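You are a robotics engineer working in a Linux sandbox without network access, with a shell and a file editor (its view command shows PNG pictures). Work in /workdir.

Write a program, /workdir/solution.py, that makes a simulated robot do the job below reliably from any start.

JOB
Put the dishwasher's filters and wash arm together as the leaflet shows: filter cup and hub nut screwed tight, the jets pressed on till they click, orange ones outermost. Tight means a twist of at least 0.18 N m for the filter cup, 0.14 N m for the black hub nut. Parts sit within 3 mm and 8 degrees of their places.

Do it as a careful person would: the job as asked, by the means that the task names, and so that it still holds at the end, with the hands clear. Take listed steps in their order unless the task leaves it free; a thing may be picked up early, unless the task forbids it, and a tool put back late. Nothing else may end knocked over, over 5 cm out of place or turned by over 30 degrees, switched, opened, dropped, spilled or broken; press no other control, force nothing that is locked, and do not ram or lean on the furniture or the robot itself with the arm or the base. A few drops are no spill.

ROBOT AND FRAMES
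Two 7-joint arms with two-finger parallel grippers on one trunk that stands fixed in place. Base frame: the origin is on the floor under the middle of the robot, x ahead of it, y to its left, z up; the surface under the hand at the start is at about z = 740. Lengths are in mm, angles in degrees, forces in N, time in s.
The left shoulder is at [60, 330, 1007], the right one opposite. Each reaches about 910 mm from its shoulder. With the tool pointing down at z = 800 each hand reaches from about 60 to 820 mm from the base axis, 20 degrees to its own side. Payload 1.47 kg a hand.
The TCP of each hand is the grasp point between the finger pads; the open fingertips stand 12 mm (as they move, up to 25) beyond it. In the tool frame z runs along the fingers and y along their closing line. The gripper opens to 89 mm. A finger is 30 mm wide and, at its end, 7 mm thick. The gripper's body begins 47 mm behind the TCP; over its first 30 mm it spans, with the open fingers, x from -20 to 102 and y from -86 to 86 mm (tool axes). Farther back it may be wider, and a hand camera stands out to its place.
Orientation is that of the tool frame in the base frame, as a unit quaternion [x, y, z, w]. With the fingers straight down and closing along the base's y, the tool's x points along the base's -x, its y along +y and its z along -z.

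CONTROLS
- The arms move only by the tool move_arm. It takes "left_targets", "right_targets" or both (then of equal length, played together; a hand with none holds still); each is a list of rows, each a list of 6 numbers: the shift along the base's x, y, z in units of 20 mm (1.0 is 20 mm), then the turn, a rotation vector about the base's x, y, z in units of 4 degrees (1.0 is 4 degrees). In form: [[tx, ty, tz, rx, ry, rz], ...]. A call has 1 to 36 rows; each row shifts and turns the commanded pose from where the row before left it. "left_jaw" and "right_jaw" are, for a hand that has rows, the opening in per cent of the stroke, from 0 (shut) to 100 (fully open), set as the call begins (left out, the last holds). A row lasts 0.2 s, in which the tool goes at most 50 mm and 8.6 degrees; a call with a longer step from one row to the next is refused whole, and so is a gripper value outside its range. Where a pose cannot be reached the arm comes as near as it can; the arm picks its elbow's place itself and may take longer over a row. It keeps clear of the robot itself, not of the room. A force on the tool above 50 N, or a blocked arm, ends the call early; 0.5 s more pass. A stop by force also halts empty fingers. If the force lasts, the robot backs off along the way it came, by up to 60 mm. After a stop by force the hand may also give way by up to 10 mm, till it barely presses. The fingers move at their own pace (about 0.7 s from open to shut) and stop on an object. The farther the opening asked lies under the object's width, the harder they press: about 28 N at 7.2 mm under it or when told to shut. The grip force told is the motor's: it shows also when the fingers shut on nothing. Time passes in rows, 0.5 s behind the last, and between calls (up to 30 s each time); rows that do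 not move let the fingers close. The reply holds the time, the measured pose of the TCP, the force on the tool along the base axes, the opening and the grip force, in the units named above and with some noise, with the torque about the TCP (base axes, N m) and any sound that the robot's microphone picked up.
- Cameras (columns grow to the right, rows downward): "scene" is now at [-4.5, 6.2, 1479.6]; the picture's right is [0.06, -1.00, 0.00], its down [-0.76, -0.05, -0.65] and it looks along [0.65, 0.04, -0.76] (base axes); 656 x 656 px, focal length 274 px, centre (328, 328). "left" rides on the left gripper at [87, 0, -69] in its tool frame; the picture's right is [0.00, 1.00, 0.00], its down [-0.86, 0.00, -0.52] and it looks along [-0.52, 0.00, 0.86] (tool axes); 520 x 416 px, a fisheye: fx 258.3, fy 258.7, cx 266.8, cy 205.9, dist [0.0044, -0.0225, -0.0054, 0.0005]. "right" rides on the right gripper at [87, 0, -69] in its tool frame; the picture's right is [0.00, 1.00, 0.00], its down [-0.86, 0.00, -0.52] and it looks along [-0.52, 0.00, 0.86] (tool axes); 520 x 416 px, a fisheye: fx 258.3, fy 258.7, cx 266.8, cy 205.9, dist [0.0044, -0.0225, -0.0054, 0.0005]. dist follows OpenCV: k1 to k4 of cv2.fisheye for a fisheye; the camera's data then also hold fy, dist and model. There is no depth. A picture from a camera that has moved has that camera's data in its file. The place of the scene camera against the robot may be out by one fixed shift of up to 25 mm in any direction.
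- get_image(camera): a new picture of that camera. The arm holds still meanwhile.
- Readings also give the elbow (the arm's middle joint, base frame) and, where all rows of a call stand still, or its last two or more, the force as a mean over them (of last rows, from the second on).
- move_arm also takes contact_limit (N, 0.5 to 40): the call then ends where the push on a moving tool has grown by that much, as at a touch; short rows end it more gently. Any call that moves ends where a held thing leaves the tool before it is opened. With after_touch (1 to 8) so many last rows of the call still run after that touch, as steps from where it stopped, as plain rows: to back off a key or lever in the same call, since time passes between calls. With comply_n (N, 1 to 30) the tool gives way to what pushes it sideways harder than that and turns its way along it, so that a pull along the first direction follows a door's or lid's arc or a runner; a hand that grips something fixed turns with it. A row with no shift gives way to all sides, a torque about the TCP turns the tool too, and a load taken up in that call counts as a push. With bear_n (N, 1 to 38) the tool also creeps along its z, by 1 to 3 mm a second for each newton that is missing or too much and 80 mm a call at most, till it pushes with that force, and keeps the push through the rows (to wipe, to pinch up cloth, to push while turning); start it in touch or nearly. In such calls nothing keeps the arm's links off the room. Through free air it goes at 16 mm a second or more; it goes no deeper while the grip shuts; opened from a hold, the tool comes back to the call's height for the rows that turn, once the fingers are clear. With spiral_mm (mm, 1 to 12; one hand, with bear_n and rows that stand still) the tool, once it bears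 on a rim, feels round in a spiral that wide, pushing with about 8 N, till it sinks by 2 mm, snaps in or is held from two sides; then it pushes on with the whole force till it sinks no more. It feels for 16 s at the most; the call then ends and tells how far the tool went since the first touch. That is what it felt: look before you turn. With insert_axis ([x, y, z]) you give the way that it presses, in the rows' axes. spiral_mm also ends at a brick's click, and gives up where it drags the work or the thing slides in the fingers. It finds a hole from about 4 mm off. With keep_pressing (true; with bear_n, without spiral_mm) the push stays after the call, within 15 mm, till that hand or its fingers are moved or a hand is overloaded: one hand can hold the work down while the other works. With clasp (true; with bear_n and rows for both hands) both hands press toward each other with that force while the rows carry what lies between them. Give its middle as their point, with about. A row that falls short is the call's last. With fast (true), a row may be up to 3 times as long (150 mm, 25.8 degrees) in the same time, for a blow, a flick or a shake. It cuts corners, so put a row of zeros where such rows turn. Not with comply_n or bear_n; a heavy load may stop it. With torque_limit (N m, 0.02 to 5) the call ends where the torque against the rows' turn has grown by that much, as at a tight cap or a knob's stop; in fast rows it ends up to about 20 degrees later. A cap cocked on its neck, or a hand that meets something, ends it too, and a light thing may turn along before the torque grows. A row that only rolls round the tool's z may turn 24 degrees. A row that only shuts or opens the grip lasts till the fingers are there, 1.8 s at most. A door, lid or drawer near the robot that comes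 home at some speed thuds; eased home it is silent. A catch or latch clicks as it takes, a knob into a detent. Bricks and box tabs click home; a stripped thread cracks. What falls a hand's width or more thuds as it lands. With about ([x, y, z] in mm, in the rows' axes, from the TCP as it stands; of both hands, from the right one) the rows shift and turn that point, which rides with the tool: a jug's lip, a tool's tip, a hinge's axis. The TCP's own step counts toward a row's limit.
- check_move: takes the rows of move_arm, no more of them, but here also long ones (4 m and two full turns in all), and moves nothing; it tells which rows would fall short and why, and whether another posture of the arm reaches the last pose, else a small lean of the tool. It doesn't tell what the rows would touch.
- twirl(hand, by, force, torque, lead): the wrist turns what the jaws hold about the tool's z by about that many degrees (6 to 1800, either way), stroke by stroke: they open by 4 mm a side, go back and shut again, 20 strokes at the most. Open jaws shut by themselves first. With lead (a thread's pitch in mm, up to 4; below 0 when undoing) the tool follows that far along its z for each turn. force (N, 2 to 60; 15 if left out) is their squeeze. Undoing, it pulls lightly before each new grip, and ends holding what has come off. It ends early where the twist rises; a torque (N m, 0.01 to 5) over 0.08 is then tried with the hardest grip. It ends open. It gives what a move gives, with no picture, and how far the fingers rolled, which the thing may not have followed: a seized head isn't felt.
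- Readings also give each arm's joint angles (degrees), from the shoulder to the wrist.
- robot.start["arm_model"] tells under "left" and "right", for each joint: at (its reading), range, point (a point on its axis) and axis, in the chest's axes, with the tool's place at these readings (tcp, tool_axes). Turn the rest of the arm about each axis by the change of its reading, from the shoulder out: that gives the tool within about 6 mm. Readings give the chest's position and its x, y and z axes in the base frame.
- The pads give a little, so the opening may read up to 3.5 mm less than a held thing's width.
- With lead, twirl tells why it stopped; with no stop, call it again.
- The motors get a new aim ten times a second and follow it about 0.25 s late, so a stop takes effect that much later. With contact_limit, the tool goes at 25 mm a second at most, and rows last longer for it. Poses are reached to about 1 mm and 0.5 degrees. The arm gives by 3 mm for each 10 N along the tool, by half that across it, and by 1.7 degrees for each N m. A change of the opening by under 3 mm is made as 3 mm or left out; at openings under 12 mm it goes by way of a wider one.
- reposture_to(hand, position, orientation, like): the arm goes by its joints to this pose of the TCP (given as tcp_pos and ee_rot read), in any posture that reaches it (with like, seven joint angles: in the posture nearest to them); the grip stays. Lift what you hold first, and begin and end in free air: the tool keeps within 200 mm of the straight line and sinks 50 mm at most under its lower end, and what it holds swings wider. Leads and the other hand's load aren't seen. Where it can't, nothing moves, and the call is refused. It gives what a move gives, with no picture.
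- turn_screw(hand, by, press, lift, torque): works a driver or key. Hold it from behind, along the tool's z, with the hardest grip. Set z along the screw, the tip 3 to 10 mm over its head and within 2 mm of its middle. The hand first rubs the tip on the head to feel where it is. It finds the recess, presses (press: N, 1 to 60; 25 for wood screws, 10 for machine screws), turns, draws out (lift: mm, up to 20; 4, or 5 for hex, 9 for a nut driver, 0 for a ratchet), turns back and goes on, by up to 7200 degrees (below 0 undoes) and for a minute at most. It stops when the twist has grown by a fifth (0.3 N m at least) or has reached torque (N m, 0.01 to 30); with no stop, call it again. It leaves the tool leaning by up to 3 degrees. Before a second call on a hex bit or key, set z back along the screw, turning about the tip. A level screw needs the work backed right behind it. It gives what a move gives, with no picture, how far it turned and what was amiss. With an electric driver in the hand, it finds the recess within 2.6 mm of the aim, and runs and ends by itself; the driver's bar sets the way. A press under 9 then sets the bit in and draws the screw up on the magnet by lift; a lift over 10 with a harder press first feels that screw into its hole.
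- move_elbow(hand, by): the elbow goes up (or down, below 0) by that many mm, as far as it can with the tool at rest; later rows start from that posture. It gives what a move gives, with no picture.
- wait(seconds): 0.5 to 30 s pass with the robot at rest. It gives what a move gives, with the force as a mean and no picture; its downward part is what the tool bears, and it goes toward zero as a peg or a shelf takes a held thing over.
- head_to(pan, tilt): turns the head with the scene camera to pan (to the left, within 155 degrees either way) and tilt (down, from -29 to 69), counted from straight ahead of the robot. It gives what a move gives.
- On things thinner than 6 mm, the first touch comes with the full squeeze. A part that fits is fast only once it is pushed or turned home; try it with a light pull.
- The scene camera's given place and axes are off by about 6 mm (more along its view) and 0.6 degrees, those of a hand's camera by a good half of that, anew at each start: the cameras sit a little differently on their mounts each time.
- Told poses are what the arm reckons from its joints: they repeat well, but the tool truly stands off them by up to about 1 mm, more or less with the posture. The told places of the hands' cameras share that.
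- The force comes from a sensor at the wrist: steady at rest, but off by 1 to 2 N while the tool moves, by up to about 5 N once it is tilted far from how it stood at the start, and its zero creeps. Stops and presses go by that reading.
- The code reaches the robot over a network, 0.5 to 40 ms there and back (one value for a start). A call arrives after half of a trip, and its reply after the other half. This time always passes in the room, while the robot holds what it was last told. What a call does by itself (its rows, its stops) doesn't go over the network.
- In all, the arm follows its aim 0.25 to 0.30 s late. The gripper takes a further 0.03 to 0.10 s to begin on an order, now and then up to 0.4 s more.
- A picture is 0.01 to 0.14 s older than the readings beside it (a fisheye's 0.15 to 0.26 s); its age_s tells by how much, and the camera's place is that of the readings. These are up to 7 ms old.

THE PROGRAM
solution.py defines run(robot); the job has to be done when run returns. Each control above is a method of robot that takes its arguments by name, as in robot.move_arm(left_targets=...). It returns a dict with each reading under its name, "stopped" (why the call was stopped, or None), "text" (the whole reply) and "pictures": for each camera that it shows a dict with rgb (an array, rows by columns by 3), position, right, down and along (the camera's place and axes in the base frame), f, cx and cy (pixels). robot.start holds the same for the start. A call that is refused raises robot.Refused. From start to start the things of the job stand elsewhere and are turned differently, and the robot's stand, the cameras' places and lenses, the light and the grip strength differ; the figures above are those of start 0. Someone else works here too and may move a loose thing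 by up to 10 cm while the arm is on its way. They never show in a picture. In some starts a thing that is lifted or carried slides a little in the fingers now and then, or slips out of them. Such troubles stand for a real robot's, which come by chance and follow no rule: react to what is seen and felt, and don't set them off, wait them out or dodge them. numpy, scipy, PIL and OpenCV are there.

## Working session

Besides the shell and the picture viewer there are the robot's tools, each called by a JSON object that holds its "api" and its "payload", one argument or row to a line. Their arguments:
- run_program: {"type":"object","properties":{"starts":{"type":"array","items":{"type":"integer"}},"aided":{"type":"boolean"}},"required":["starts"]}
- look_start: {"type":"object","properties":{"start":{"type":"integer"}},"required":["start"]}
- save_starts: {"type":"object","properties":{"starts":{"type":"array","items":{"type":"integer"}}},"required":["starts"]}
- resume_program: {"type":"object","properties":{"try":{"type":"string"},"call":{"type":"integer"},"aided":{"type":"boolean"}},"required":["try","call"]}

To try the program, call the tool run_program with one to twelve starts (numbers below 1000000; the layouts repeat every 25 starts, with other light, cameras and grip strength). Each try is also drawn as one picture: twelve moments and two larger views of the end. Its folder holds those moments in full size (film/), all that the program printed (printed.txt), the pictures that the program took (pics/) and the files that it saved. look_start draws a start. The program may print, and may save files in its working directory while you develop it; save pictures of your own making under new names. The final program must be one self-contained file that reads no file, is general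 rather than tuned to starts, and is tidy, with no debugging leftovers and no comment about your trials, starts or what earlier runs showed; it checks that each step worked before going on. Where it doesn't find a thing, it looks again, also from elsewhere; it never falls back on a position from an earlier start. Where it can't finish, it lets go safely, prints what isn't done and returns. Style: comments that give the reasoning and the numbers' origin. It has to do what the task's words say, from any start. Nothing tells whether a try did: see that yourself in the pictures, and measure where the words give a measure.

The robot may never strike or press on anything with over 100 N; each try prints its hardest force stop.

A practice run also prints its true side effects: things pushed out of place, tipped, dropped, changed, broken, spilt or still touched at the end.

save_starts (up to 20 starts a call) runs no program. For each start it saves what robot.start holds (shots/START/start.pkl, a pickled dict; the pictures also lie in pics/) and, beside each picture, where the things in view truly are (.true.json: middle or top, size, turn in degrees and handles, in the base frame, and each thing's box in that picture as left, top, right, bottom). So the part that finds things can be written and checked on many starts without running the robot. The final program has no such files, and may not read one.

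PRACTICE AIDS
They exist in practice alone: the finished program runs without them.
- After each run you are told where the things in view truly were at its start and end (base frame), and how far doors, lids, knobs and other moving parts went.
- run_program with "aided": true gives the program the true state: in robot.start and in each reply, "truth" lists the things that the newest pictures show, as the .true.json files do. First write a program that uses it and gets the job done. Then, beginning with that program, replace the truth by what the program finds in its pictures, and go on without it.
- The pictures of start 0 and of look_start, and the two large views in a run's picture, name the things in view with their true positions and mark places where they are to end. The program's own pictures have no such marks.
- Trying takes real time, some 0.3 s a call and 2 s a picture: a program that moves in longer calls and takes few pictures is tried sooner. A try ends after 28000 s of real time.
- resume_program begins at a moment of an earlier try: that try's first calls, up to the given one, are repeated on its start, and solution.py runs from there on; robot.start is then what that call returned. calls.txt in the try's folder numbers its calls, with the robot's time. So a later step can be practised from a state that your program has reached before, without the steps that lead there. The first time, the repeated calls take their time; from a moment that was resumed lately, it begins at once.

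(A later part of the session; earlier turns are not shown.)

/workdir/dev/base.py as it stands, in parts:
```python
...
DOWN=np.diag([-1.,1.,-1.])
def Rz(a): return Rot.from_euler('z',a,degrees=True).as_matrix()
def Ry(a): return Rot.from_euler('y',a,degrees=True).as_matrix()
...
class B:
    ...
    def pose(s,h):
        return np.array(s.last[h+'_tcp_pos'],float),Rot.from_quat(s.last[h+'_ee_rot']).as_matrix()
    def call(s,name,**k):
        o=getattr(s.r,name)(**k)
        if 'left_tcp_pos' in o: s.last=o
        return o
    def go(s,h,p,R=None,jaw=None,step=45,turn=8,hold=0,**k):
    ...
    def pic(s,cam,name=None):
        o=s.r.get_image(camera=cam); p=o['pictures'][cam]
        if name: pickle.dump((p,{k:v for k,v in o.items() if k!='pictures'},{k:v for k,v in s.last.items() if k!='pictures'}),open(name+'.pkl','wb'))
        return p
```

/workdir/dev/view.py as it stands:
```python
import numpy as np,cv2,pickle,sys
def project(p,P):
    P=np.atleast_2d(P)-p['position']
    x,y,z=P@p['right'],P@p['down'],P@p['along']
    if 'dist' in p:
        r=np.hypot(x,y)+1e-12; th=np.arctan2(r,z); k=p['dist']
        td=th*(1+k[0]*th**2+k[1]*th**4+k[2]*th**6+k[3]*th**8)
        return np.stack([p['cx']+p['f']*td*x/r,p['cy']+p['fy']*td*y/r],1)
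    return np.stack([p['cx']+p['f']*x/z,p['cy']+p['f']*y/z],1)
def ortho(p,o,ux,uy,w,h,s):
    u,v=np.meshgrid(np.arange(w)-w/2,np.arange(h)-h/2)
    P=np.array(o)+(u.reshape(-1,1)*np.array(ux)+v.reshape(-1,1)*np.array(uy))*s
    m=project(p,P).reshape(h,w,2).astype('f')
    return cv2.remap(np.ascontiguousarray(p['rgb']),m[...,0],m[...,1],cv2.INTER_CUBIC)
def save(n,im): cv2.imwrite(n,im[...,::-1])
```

View /tmp/a.png

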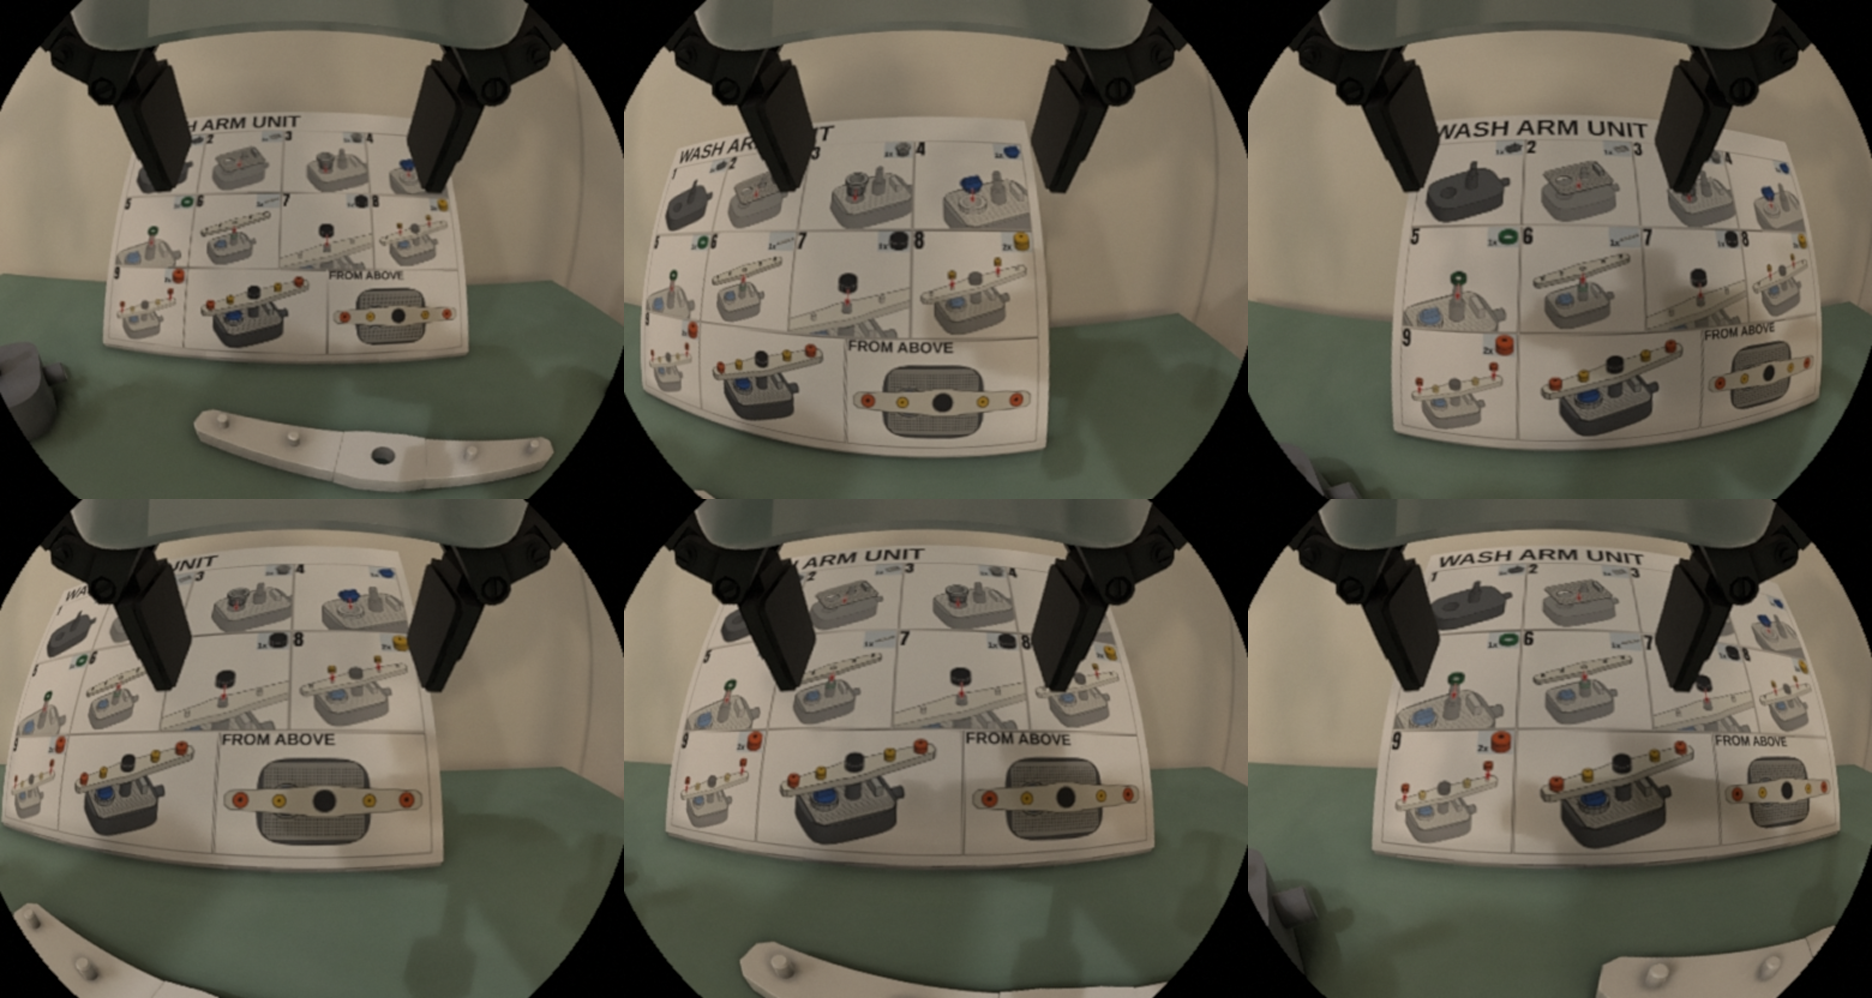

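```bash
cd /workdir; cat dev/base.py > solution.py; cat >> solution.py <<'E'
CAM=np.array([87,0,-69.])
def look(b,h,tgt,dist,tilt,yaw,name):
    # tilt: view direction from vertical
    R=Rz(yaw)@Ry(31-tilt)@DOWN
    al=R@np.array([-.5165,0,.8563])
    c=np.array(tgt)-al*dist
    p=c-R@CAM
    o=b.go(h,p,R)
    print(name,np.round(p),b.pose(h)[0])
    b.pic(h,name)
def run(robot):
    b=B(robot)
    look(b,'left',(521,57,745),170,0,0,'screen0')
    look(b,'left',(521,57,745),170,45,0,'screen1')
    look(b,'left',(523,276,755),130,0,0,'strainer0')
    look(b,'left',(523,276,755),150,50,0,'strainer1')
    look(b,'left',(652,430,760),140,0,0,'cup0')
    look(b,'left',(652,430,760),160,50,0,'cup1')
    look(b,'left',(718,418,760),150,0,0,'ring0')
    look(b,'left',(713,226,790),250,0,0,'sump2')
    look(b,'left',(713,226,790),180,0,0,'sump0')
    look(b,'left',(713,226,800),180,50,0,'sump1')
    look(b,'left',(713,226,800),220,50,40,'sump3')
    b.go('left',(425,300,1040),DOWN)
    look(b,'right',(730,-116,750),200,0,0,'arm0')
    look(b,'right',(730,-116,750),170,45,0,'arm1')
    look(b,'right',(592,-120,750),130,0,0,'jet0')
    look(b,'right',(592,-120,750),150,50,0,'jet1')
    look(b,'right',(715,-399,750),130,0,0,'nut0')
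    look(b,'right',(715,-399,750),150,50,0,'nut1')
    b.go('right',(600,-100,950),Ry(-44)@DOWN)
    R=Ry(-35)@DOWN
    for i,c in enumerate([(770,-170,970),(770,-80,970),(770,30,970),(770,110,970),(745,-140,900),(745,-30,900),(745,60,900)]):
        o=b.go('right',np.array(c)-R@CAM,R,contact_limit=8)
        b.pic('right',f'leaf{i}')
E
python - <<'E'
import sys; sys.path.insert(0,'/workdir/dev')
from view import *
ims=[pickle.load(open(f'/workdir/runs/004_start0/leaf{i}.pkl','rb'))[0] for i in range(6)]
out=[]
for t in (20,30):
  up=np.array([np.sin(np.radians(t)),0,np.cos(np.radians(t))])
  out.append(np.hstack([ortho(ims[i],np.array([838,-43,740])+up*150,(0.03,-1,0),-up,900,640,.5) for i in (1,2)]))
save('/tmp/a.png',np.vstack(out))
E
```

```text
(no output)
```

View /tmp/a.png

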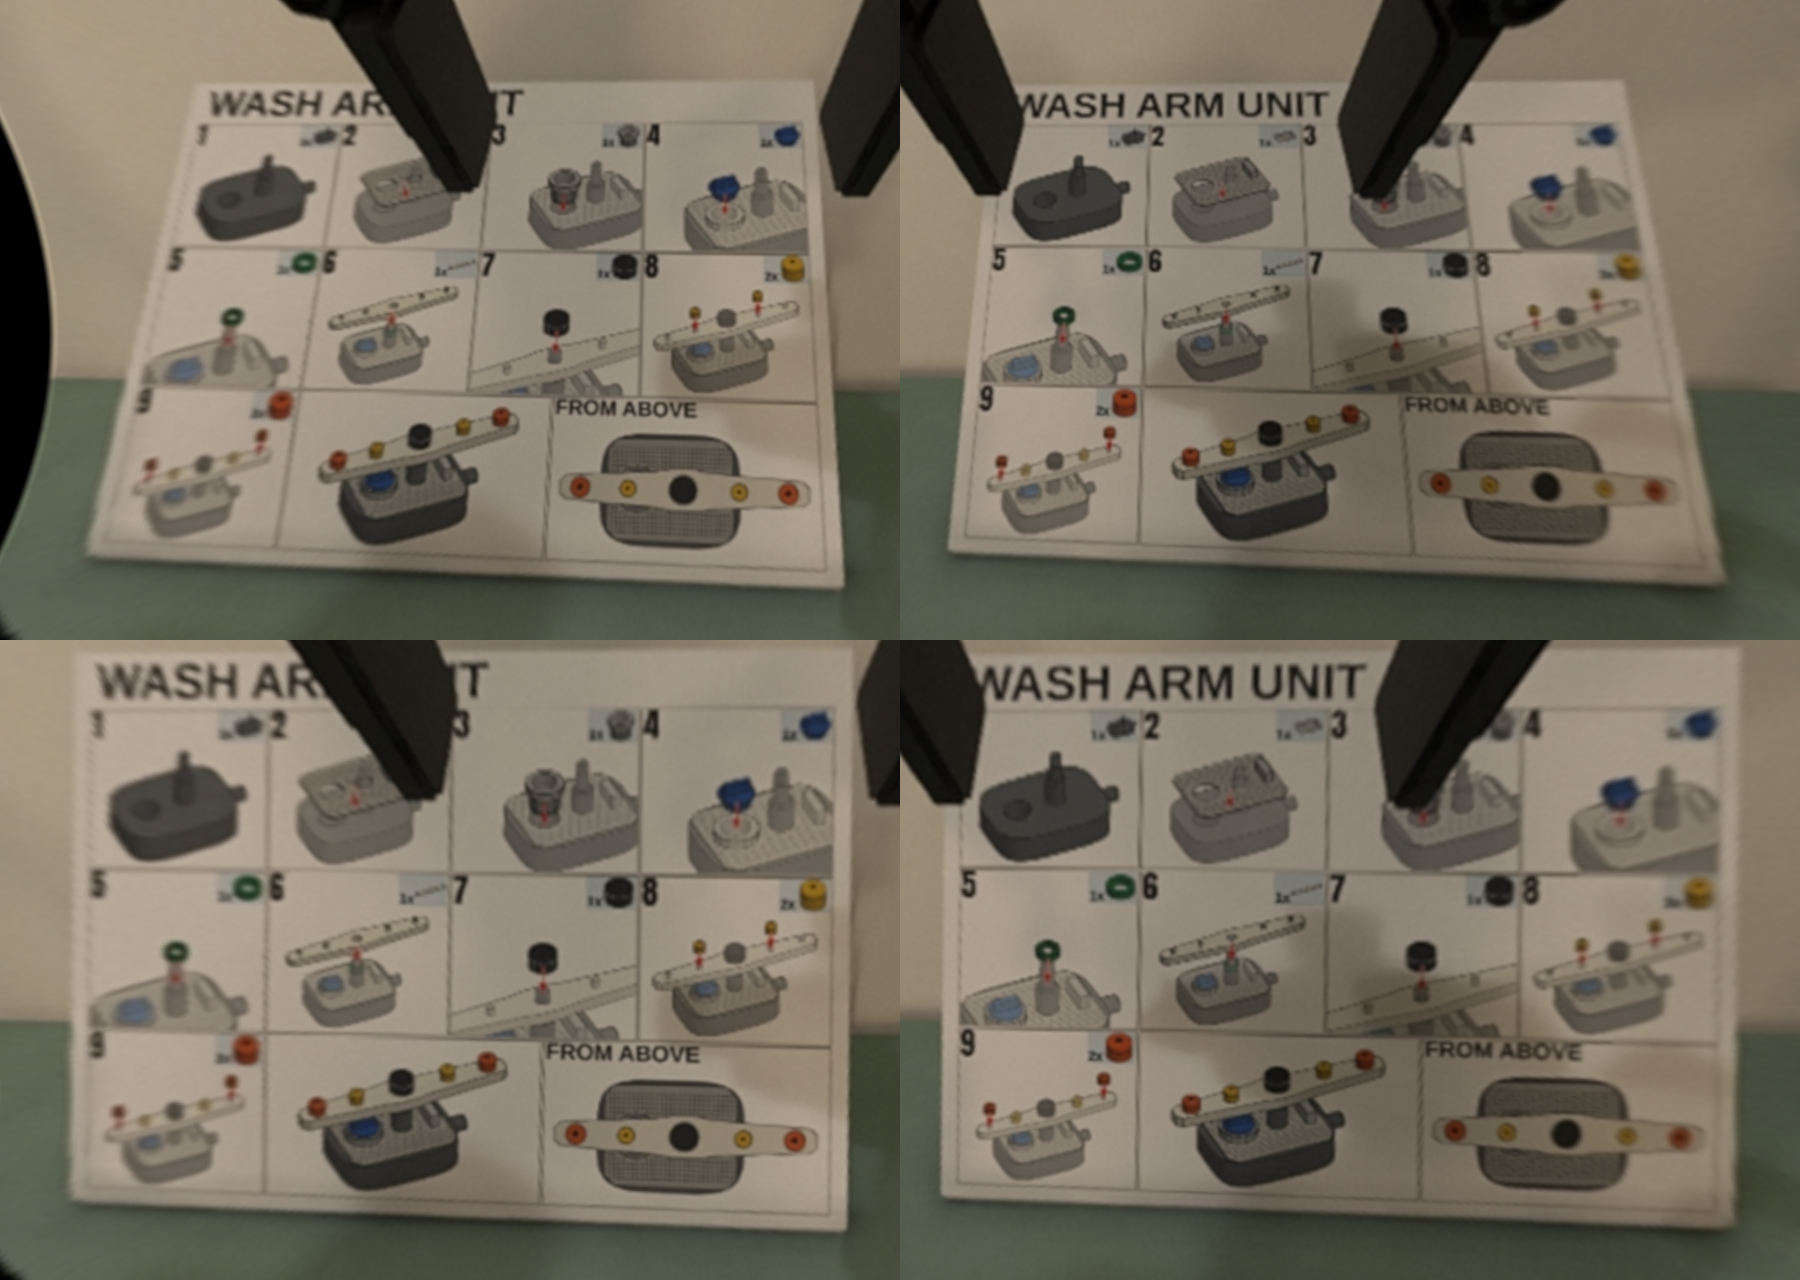

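{"api": "run_program", "payload": {
  "starts": [0]
}}

```text
start 0: the program ran to its end; ended at 65 s after 50 calls; force stops 0; side effects: none; picture: runs/005_start0/film.png
truly, at the start (base frame, mm): dishwasher sump middle [713.0, 226.0, 796.0], turned -43.0 degrees; steel filter screen middle [521.0, 57.0, 750.0], turned 90.0 degrees; blue strainer middle [523.0, 276.0, 754.0], turned -102.0 degrees; green bearing ring middle [718.0, 418.0, 744.0], turned 93.0 degrees; white wash arm middle [730.0, -116.0, 751.0], turned 75.0 degrees; filter cup middle [652.0, 430.0, 760.0], turned -138.0 degrees; black hub nut middle [715.0, -399.0, 749.0], turned 3.0 degrees; yellow jet middle [592.0, -76.0, 747.0], turned 127.0 degrees; yellow jet middle [633.0, 2.0, 747.0], turned -44.0 degrees; orange jet middle [593.0, -171.0, 747.0], turned -9.0 degrees; orange jet middle [615.0, -257.0, 747.0], turned 164.0 degrees
truly, at the end (base frame, mm): dishwasher sump middle [713.0, 226.0, 796.0], turned -43.0 degrees; steel filter screen middle [521.0, 57.0, 750.0], turned 90.0 degrees; blue strainer middle [523.0, 276.0, 754.0], turned -102.0 degrees; green bearing ring middle [718.0, 418.0, 744.0], turned 93.0 degrees; white wash arm middle [730.0, -116.0, 751.0], turned 75.0 degrees; filter cup middle [652.0, 430.0, 760.0], turned -138.0 degrees; yellow jet middle [592.0, -76.0, 747.0], turned 127.0 degrees; yellow jet middle [633.0, 2.0, 747.0], turned -44.0 degrees; orange jet middle [593.0, -171.0, 747.0], turned -9.0 degrees; orange jet middle [615.0, -257.0, 747.0], turned 164.0 degrees; leaflet middle [957.0, -37.0, 873.0], turned -91.0 degrees
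screen0 [560.  57. 811.] [560.   56.8 811.7]
screen1 [502.  57. 819.] [501.8  56.5 818.3]
strainer0 [562. 276. 781.] [562.6 277.2 780.7]
strainer1 [513. 276. 814.] [512.  274.5 814.6]
cup0 [691. 430. 796.] [666.  410.  796.9]
cup1 [634. 430. 826.] [634.4 428.9 827. ]
ring0 [757. 418. 806.] [713.1 419.8 812.6]
sump2 [752. 226. 936.] [714.  413.1 818.8]
sump0 [752. 226. 866.] [713.4 408.  819.9]
sump1 [680. 226. 879.] [678.7 226.2 878.2]
sump3 [664. 185. 904.] [664.3 185.7 904. ]
arm0 [ 769. -116.  846.] [ 648.9 -145.5  911.1]
arm1 [ 711. -116.  824.] [ 710.4 -115.8  821.9]
jet0 [ 631. -120.  776.] [ 641.  -119.6  782.1]
jet1 [ 582. -120.  809.] [ 580.5 -120.3  809.3]
nut0 [ 754. -399.  776.] [ 705.8 -322.2  785. ]
nut1 [ 705. -399.  809.] [ 705.9 -397.6  810.6]
```

```bash
cd /workdir; python - <<'E'
import sys; sys.path.insert(0,'/workdir/dev')
from view import *
def L(n): return pickle.load(open(f'/workdir/runs/005_start0/{n}.pkl','rb'))[0]
def sheet(names,out):
    r=[cv2.resize(L(n)['rgb'][::-1,::-1],None,fx=1.25,fy=1.25,interpolation=cv2.INTER_CUBIC) for n in names]
    r=[np.clip(x*1.4,0,255).astype('u1') for x in r]
    save(out,np.vstack([np.hstack(r[i:i+3]) for i in range(0,len(r),3)]))
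sheet('screen0 screen1 strainer0 strainer1 cup0 cup1 ring0 sump1 sump3'.split(),'/tmp/a.png')
sheet('arm0 arm1 jet0 jet1 nut0 nut1 leaf0 leaf1 leaf2'.split(),'/tmp/b.png')
E
```

```text
(no output)
```

View /tmp/a.png

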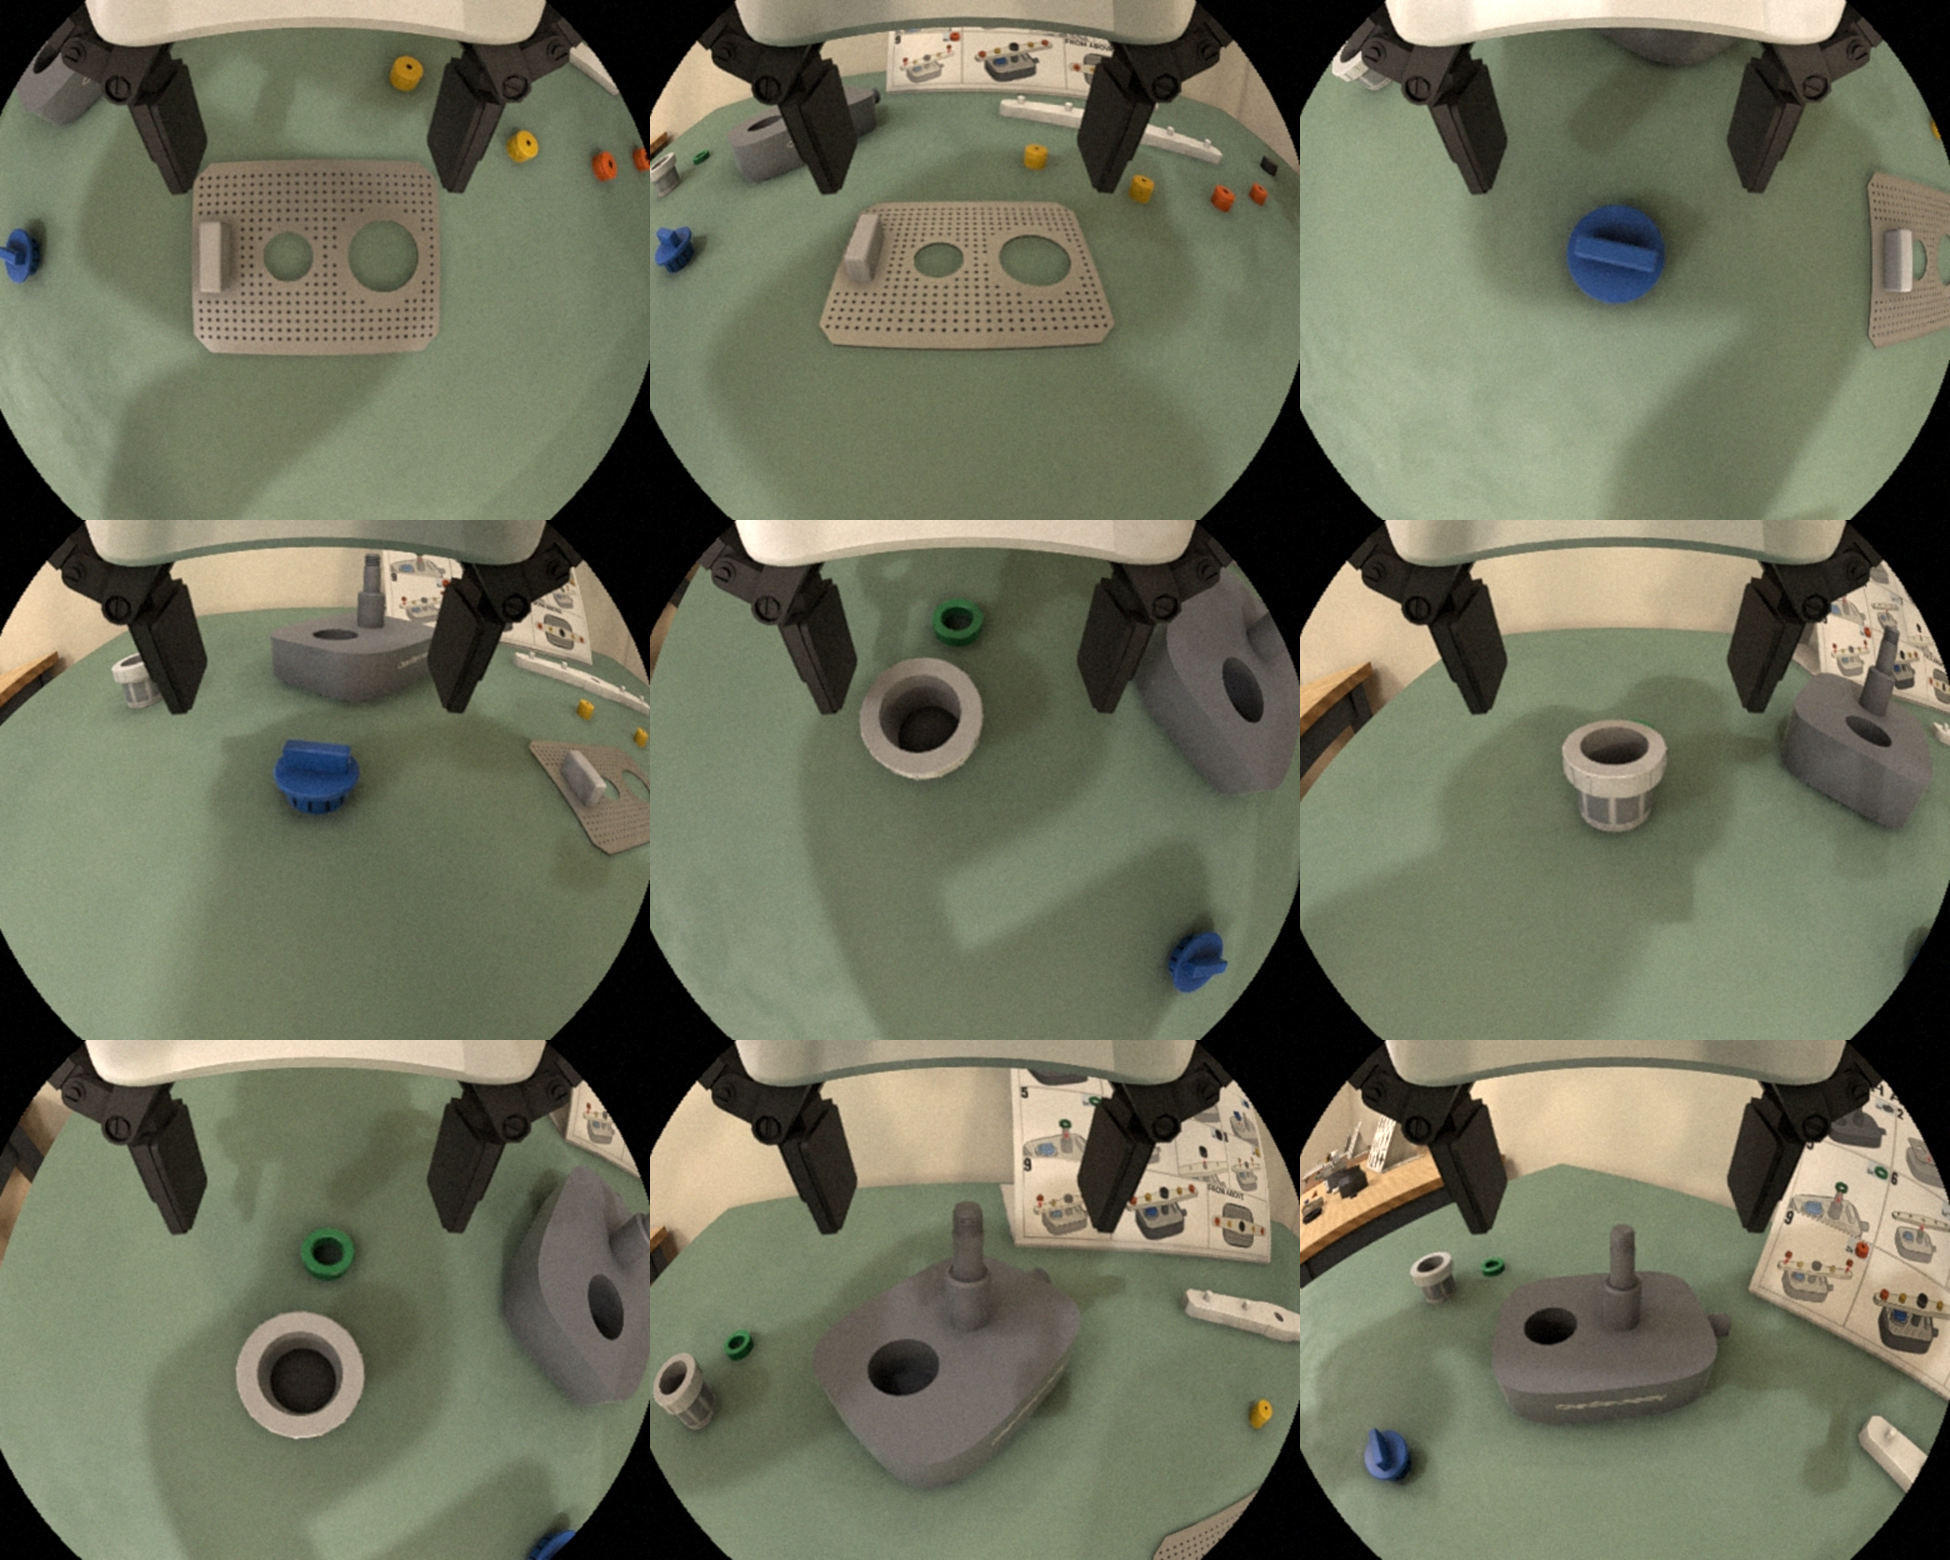

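View /tmp/b.png

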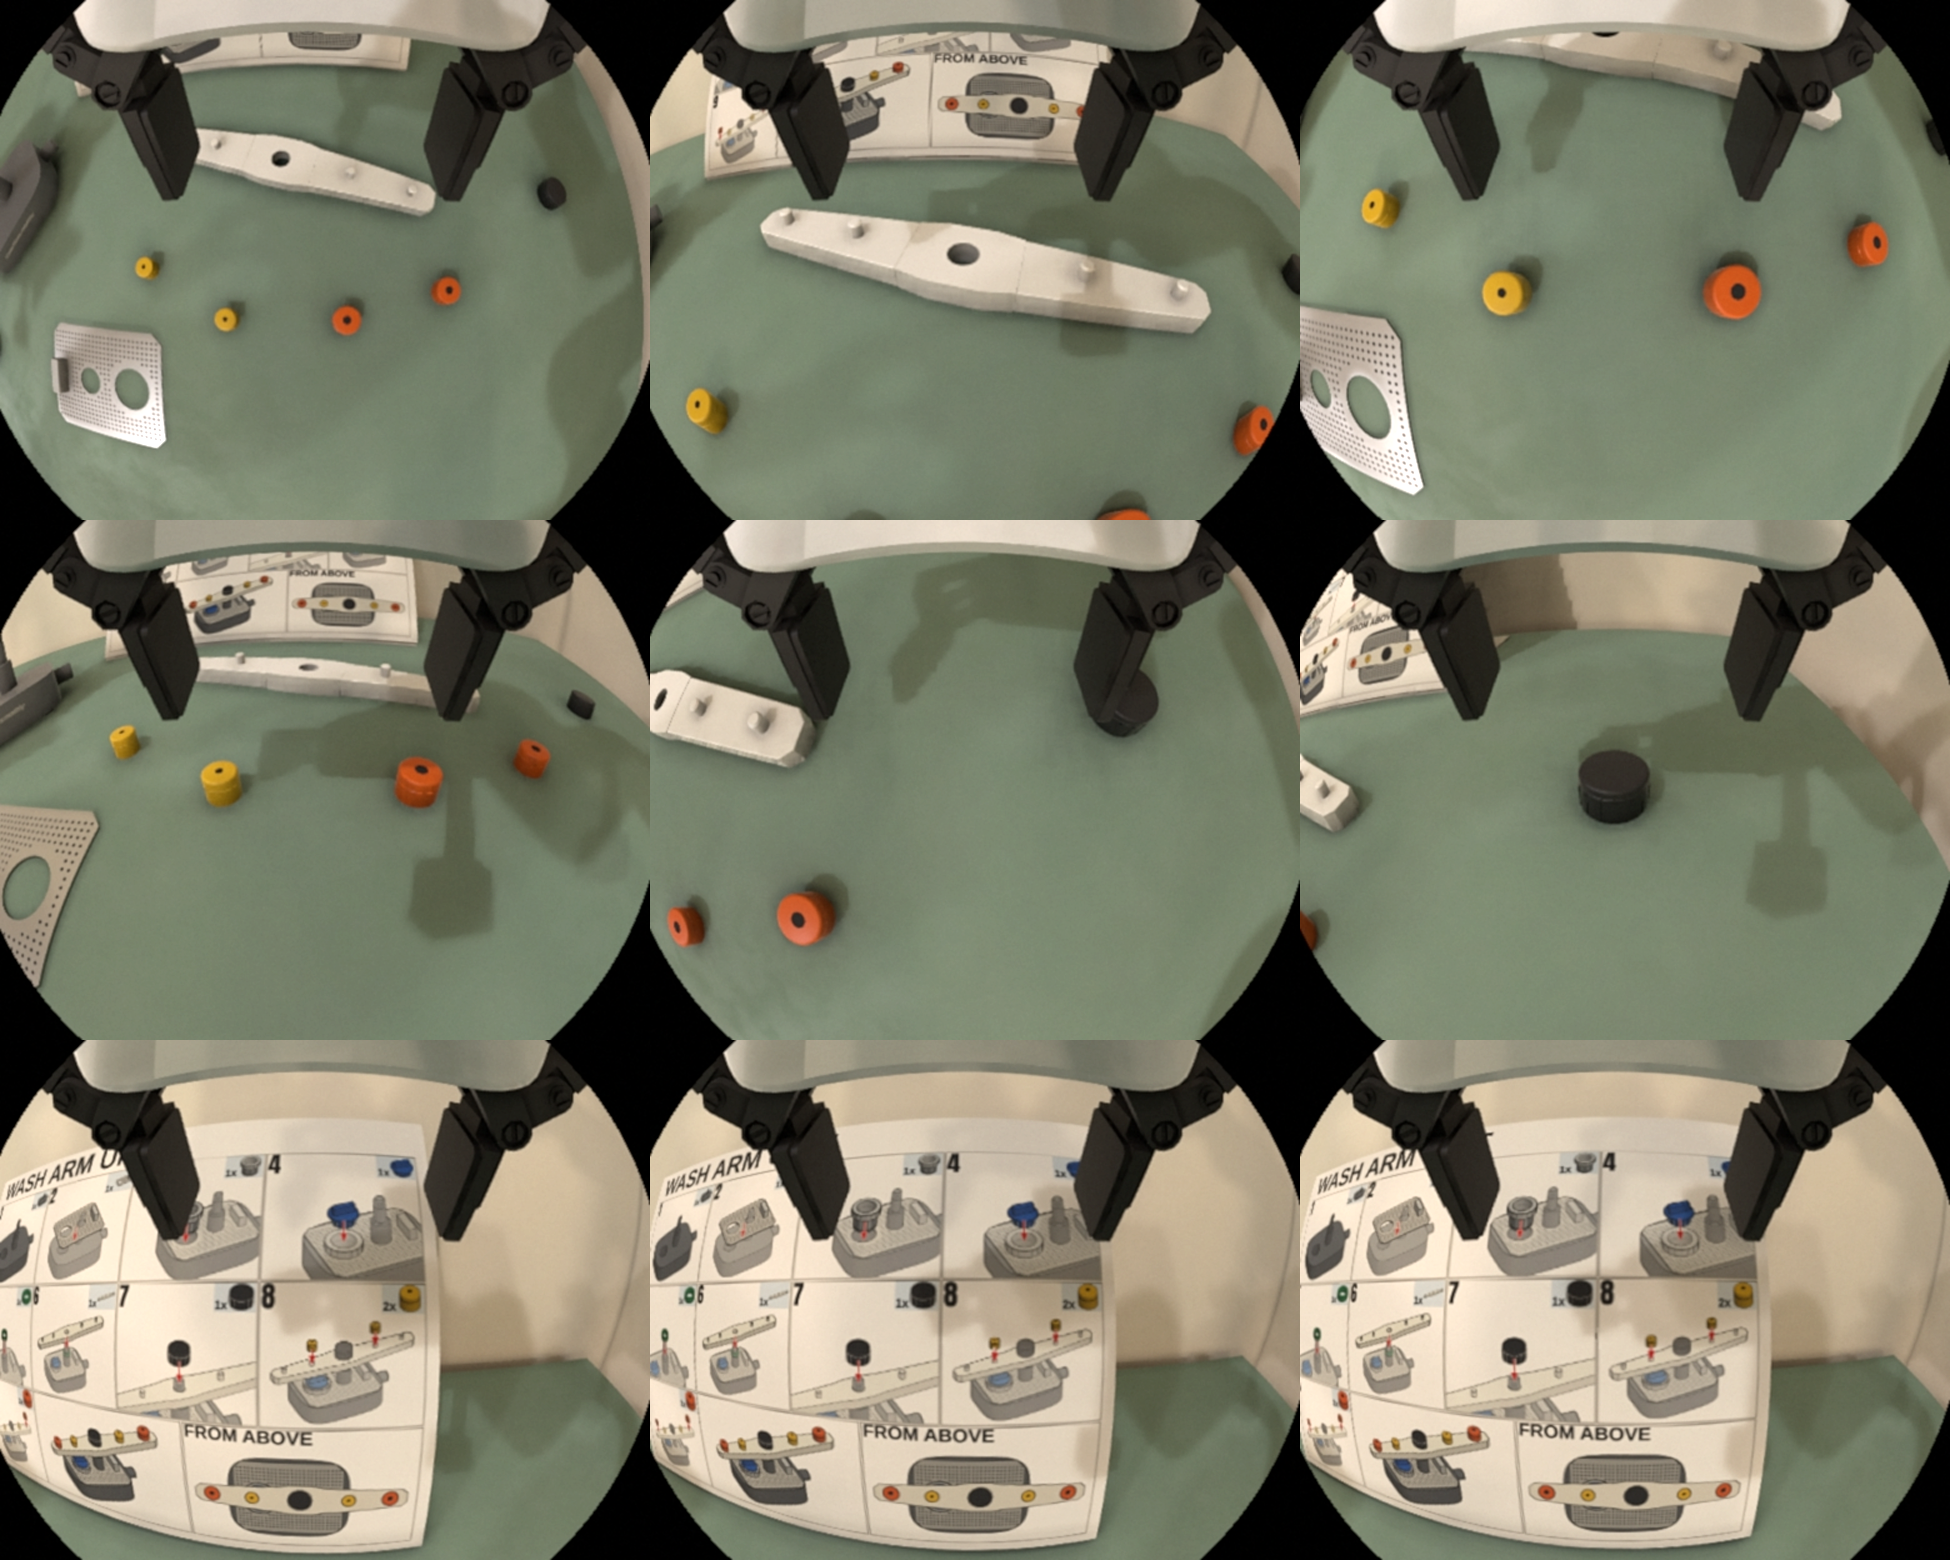

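```bash
cd /workdir; python - <<'E'
import sys; sys.path.insert(0,'/workdir/dev')
from view import *
ims=[]
for s in range(25):
    p=pickle.load(open(f'shots/{s}/start.pkl','rb'))['pictures']['scene']
    ims.append(ortho(p,(620,50,740),(0,-1,0),(-1,0,0),380,260,4))
save('/tmp/a.png',np.vstack([np.hstack(ims[i:i+5]) for i in range(0,25,5)]))
E
grep -ho '"foot_top_z": \[[0-9.]*' shots/*/pics/*.true.json | sort | uniq -c; grep -ho '"tilt": [0-9.]*' shots/*/pics/*.true.json | sort | uniq -c; grep -ho '"name": "[a-z ]*' shots/*/pics/*.true.json | sort | uniq -c; cat shots/*/pics/000_left.json | tr '}' '\n' | grep -o '"f".*model' | sort | uniq -c
```

```text
    828 "foot_top_z": [740.0
    828 "tilt": 0
     75 "name": "black hub nut
     75 "name": "blue strainer
     75 "name": "dishwasher sump
     75 "name": "filter cup
     75 "name": "green bearing ring
      3 "name": "leaflet
    150 "name": "orange jet
     75 "name": "steel filter screen
     75 "name": "white wash arm
    150 "name": "yellow jet
     25 "f": 258.3, "cx": 266.8, "cy": 205.9, "fy": 258.7, "dist": [0.0044, -0.0225, -0.0054, 0.0005], "model
```

View /tmp/a.png

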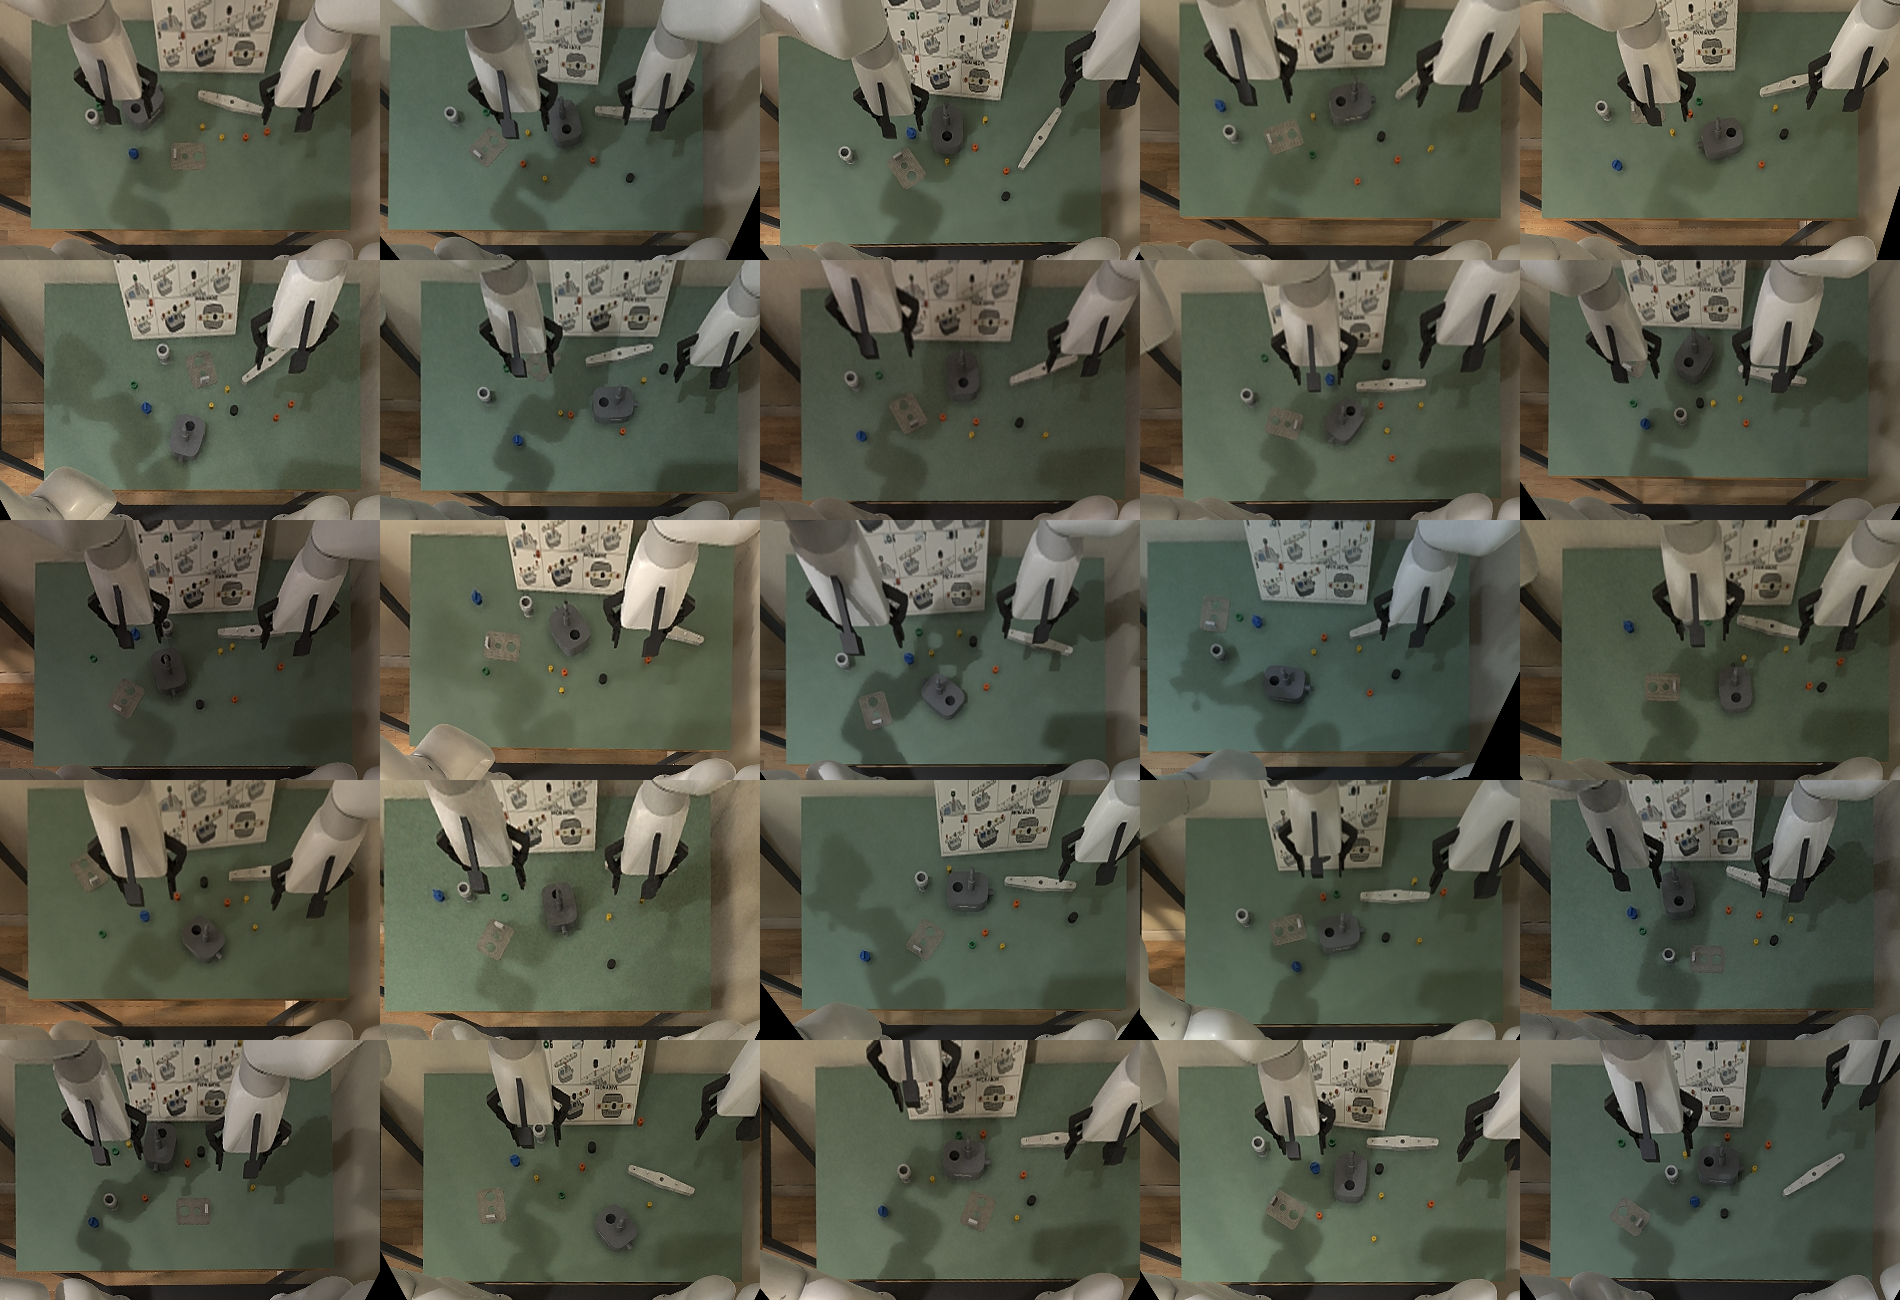

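```bash
cd /workdir; cat dev/base.py > solution.py; cat >> solution.py <<'E'
def run(robot):
    b=B(robot)
    def show(h,tag):
        o=b.last; print(tag,o['t'],o[h+'_tcp_pos'],o[h+'_ee_rot'],o[h+'_joint angles'],o[h+'_elbow'],[v for k,v in o.items() if 'allow' in k],o['stopped'])
    o=robot.check_move(left_targets=[[10,0,-5,0,0,0],[10,0,0,0,0,0],[0,0,0,0,0,-20],[0,0,0,0,0,60]]); print(o)
    o=robot.check_move(left_targets=[[5,0,-5,0,0,0],[0,0,0,0,0,60]]); print(o)
    o=robot.check_move(left_targets=[[0,0,0,0,0,-20]]); print(o)
    o=robot.check_move(left_targets=[[0,-15,0,0,0,0]]); print(o)
    b.go('right',(300,-450,1050)); show('right','park')
    for p,y in [((500,300,950),0),((500,300,950),90),((500,300,950),180),((500,0,950),180),((650,50,950),180),((700,150,900),180),((700,150,900),90),((700,150,900),0),((700,150,900),-30),((400,-100,950),-30),((400,-100,950),90),((400,-100,950),180),((400,-100,950),260),((400,400,950),260),((400,400,950),330),((400,400,950),180),((500,300,950),90)]:
        b.go('left',p,Rz(y)@DOWN); show('left',(p,y))
    o=b.call('reposture_to',hand='left',position=[500,300,950],orientation=[float(v) for v in Rot.from_matrix(Rz(280)@DOWN).as_quat()]); print(o['text'])
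    o=b.call('move_elbow',hand='left',by=-50); show('left','elbow')
    o=b.call('move_arm',left_targets=[[0,0,0,0,0,-6]]*10); show('left','roll')
    o=b.call('move_arm',left_targets=[[2.4,0,0,0,0,0]]*8); show('left','far'); print(o['text'])
    o=b.call('move_arm',left_targets=[[-2,0,0,0,0,0]]*2); show('left','back')
    for j in (0,100,50,20,10,30):
        o=b.call('move_arm',left_targets=[[0]*6],left_jaw=j); print(j,o['t'],o['left_grip_width'],o['left_grip_force']); b.pic('left',f'jaw{j}')
    o=b.call('head_to',pan=-50,tilt=30); b.pic('scene','sr')
    o=b.call('head_to',pan=50,tilt=30); b.pic('scene','sl')
E
```

```text
(no output)
```

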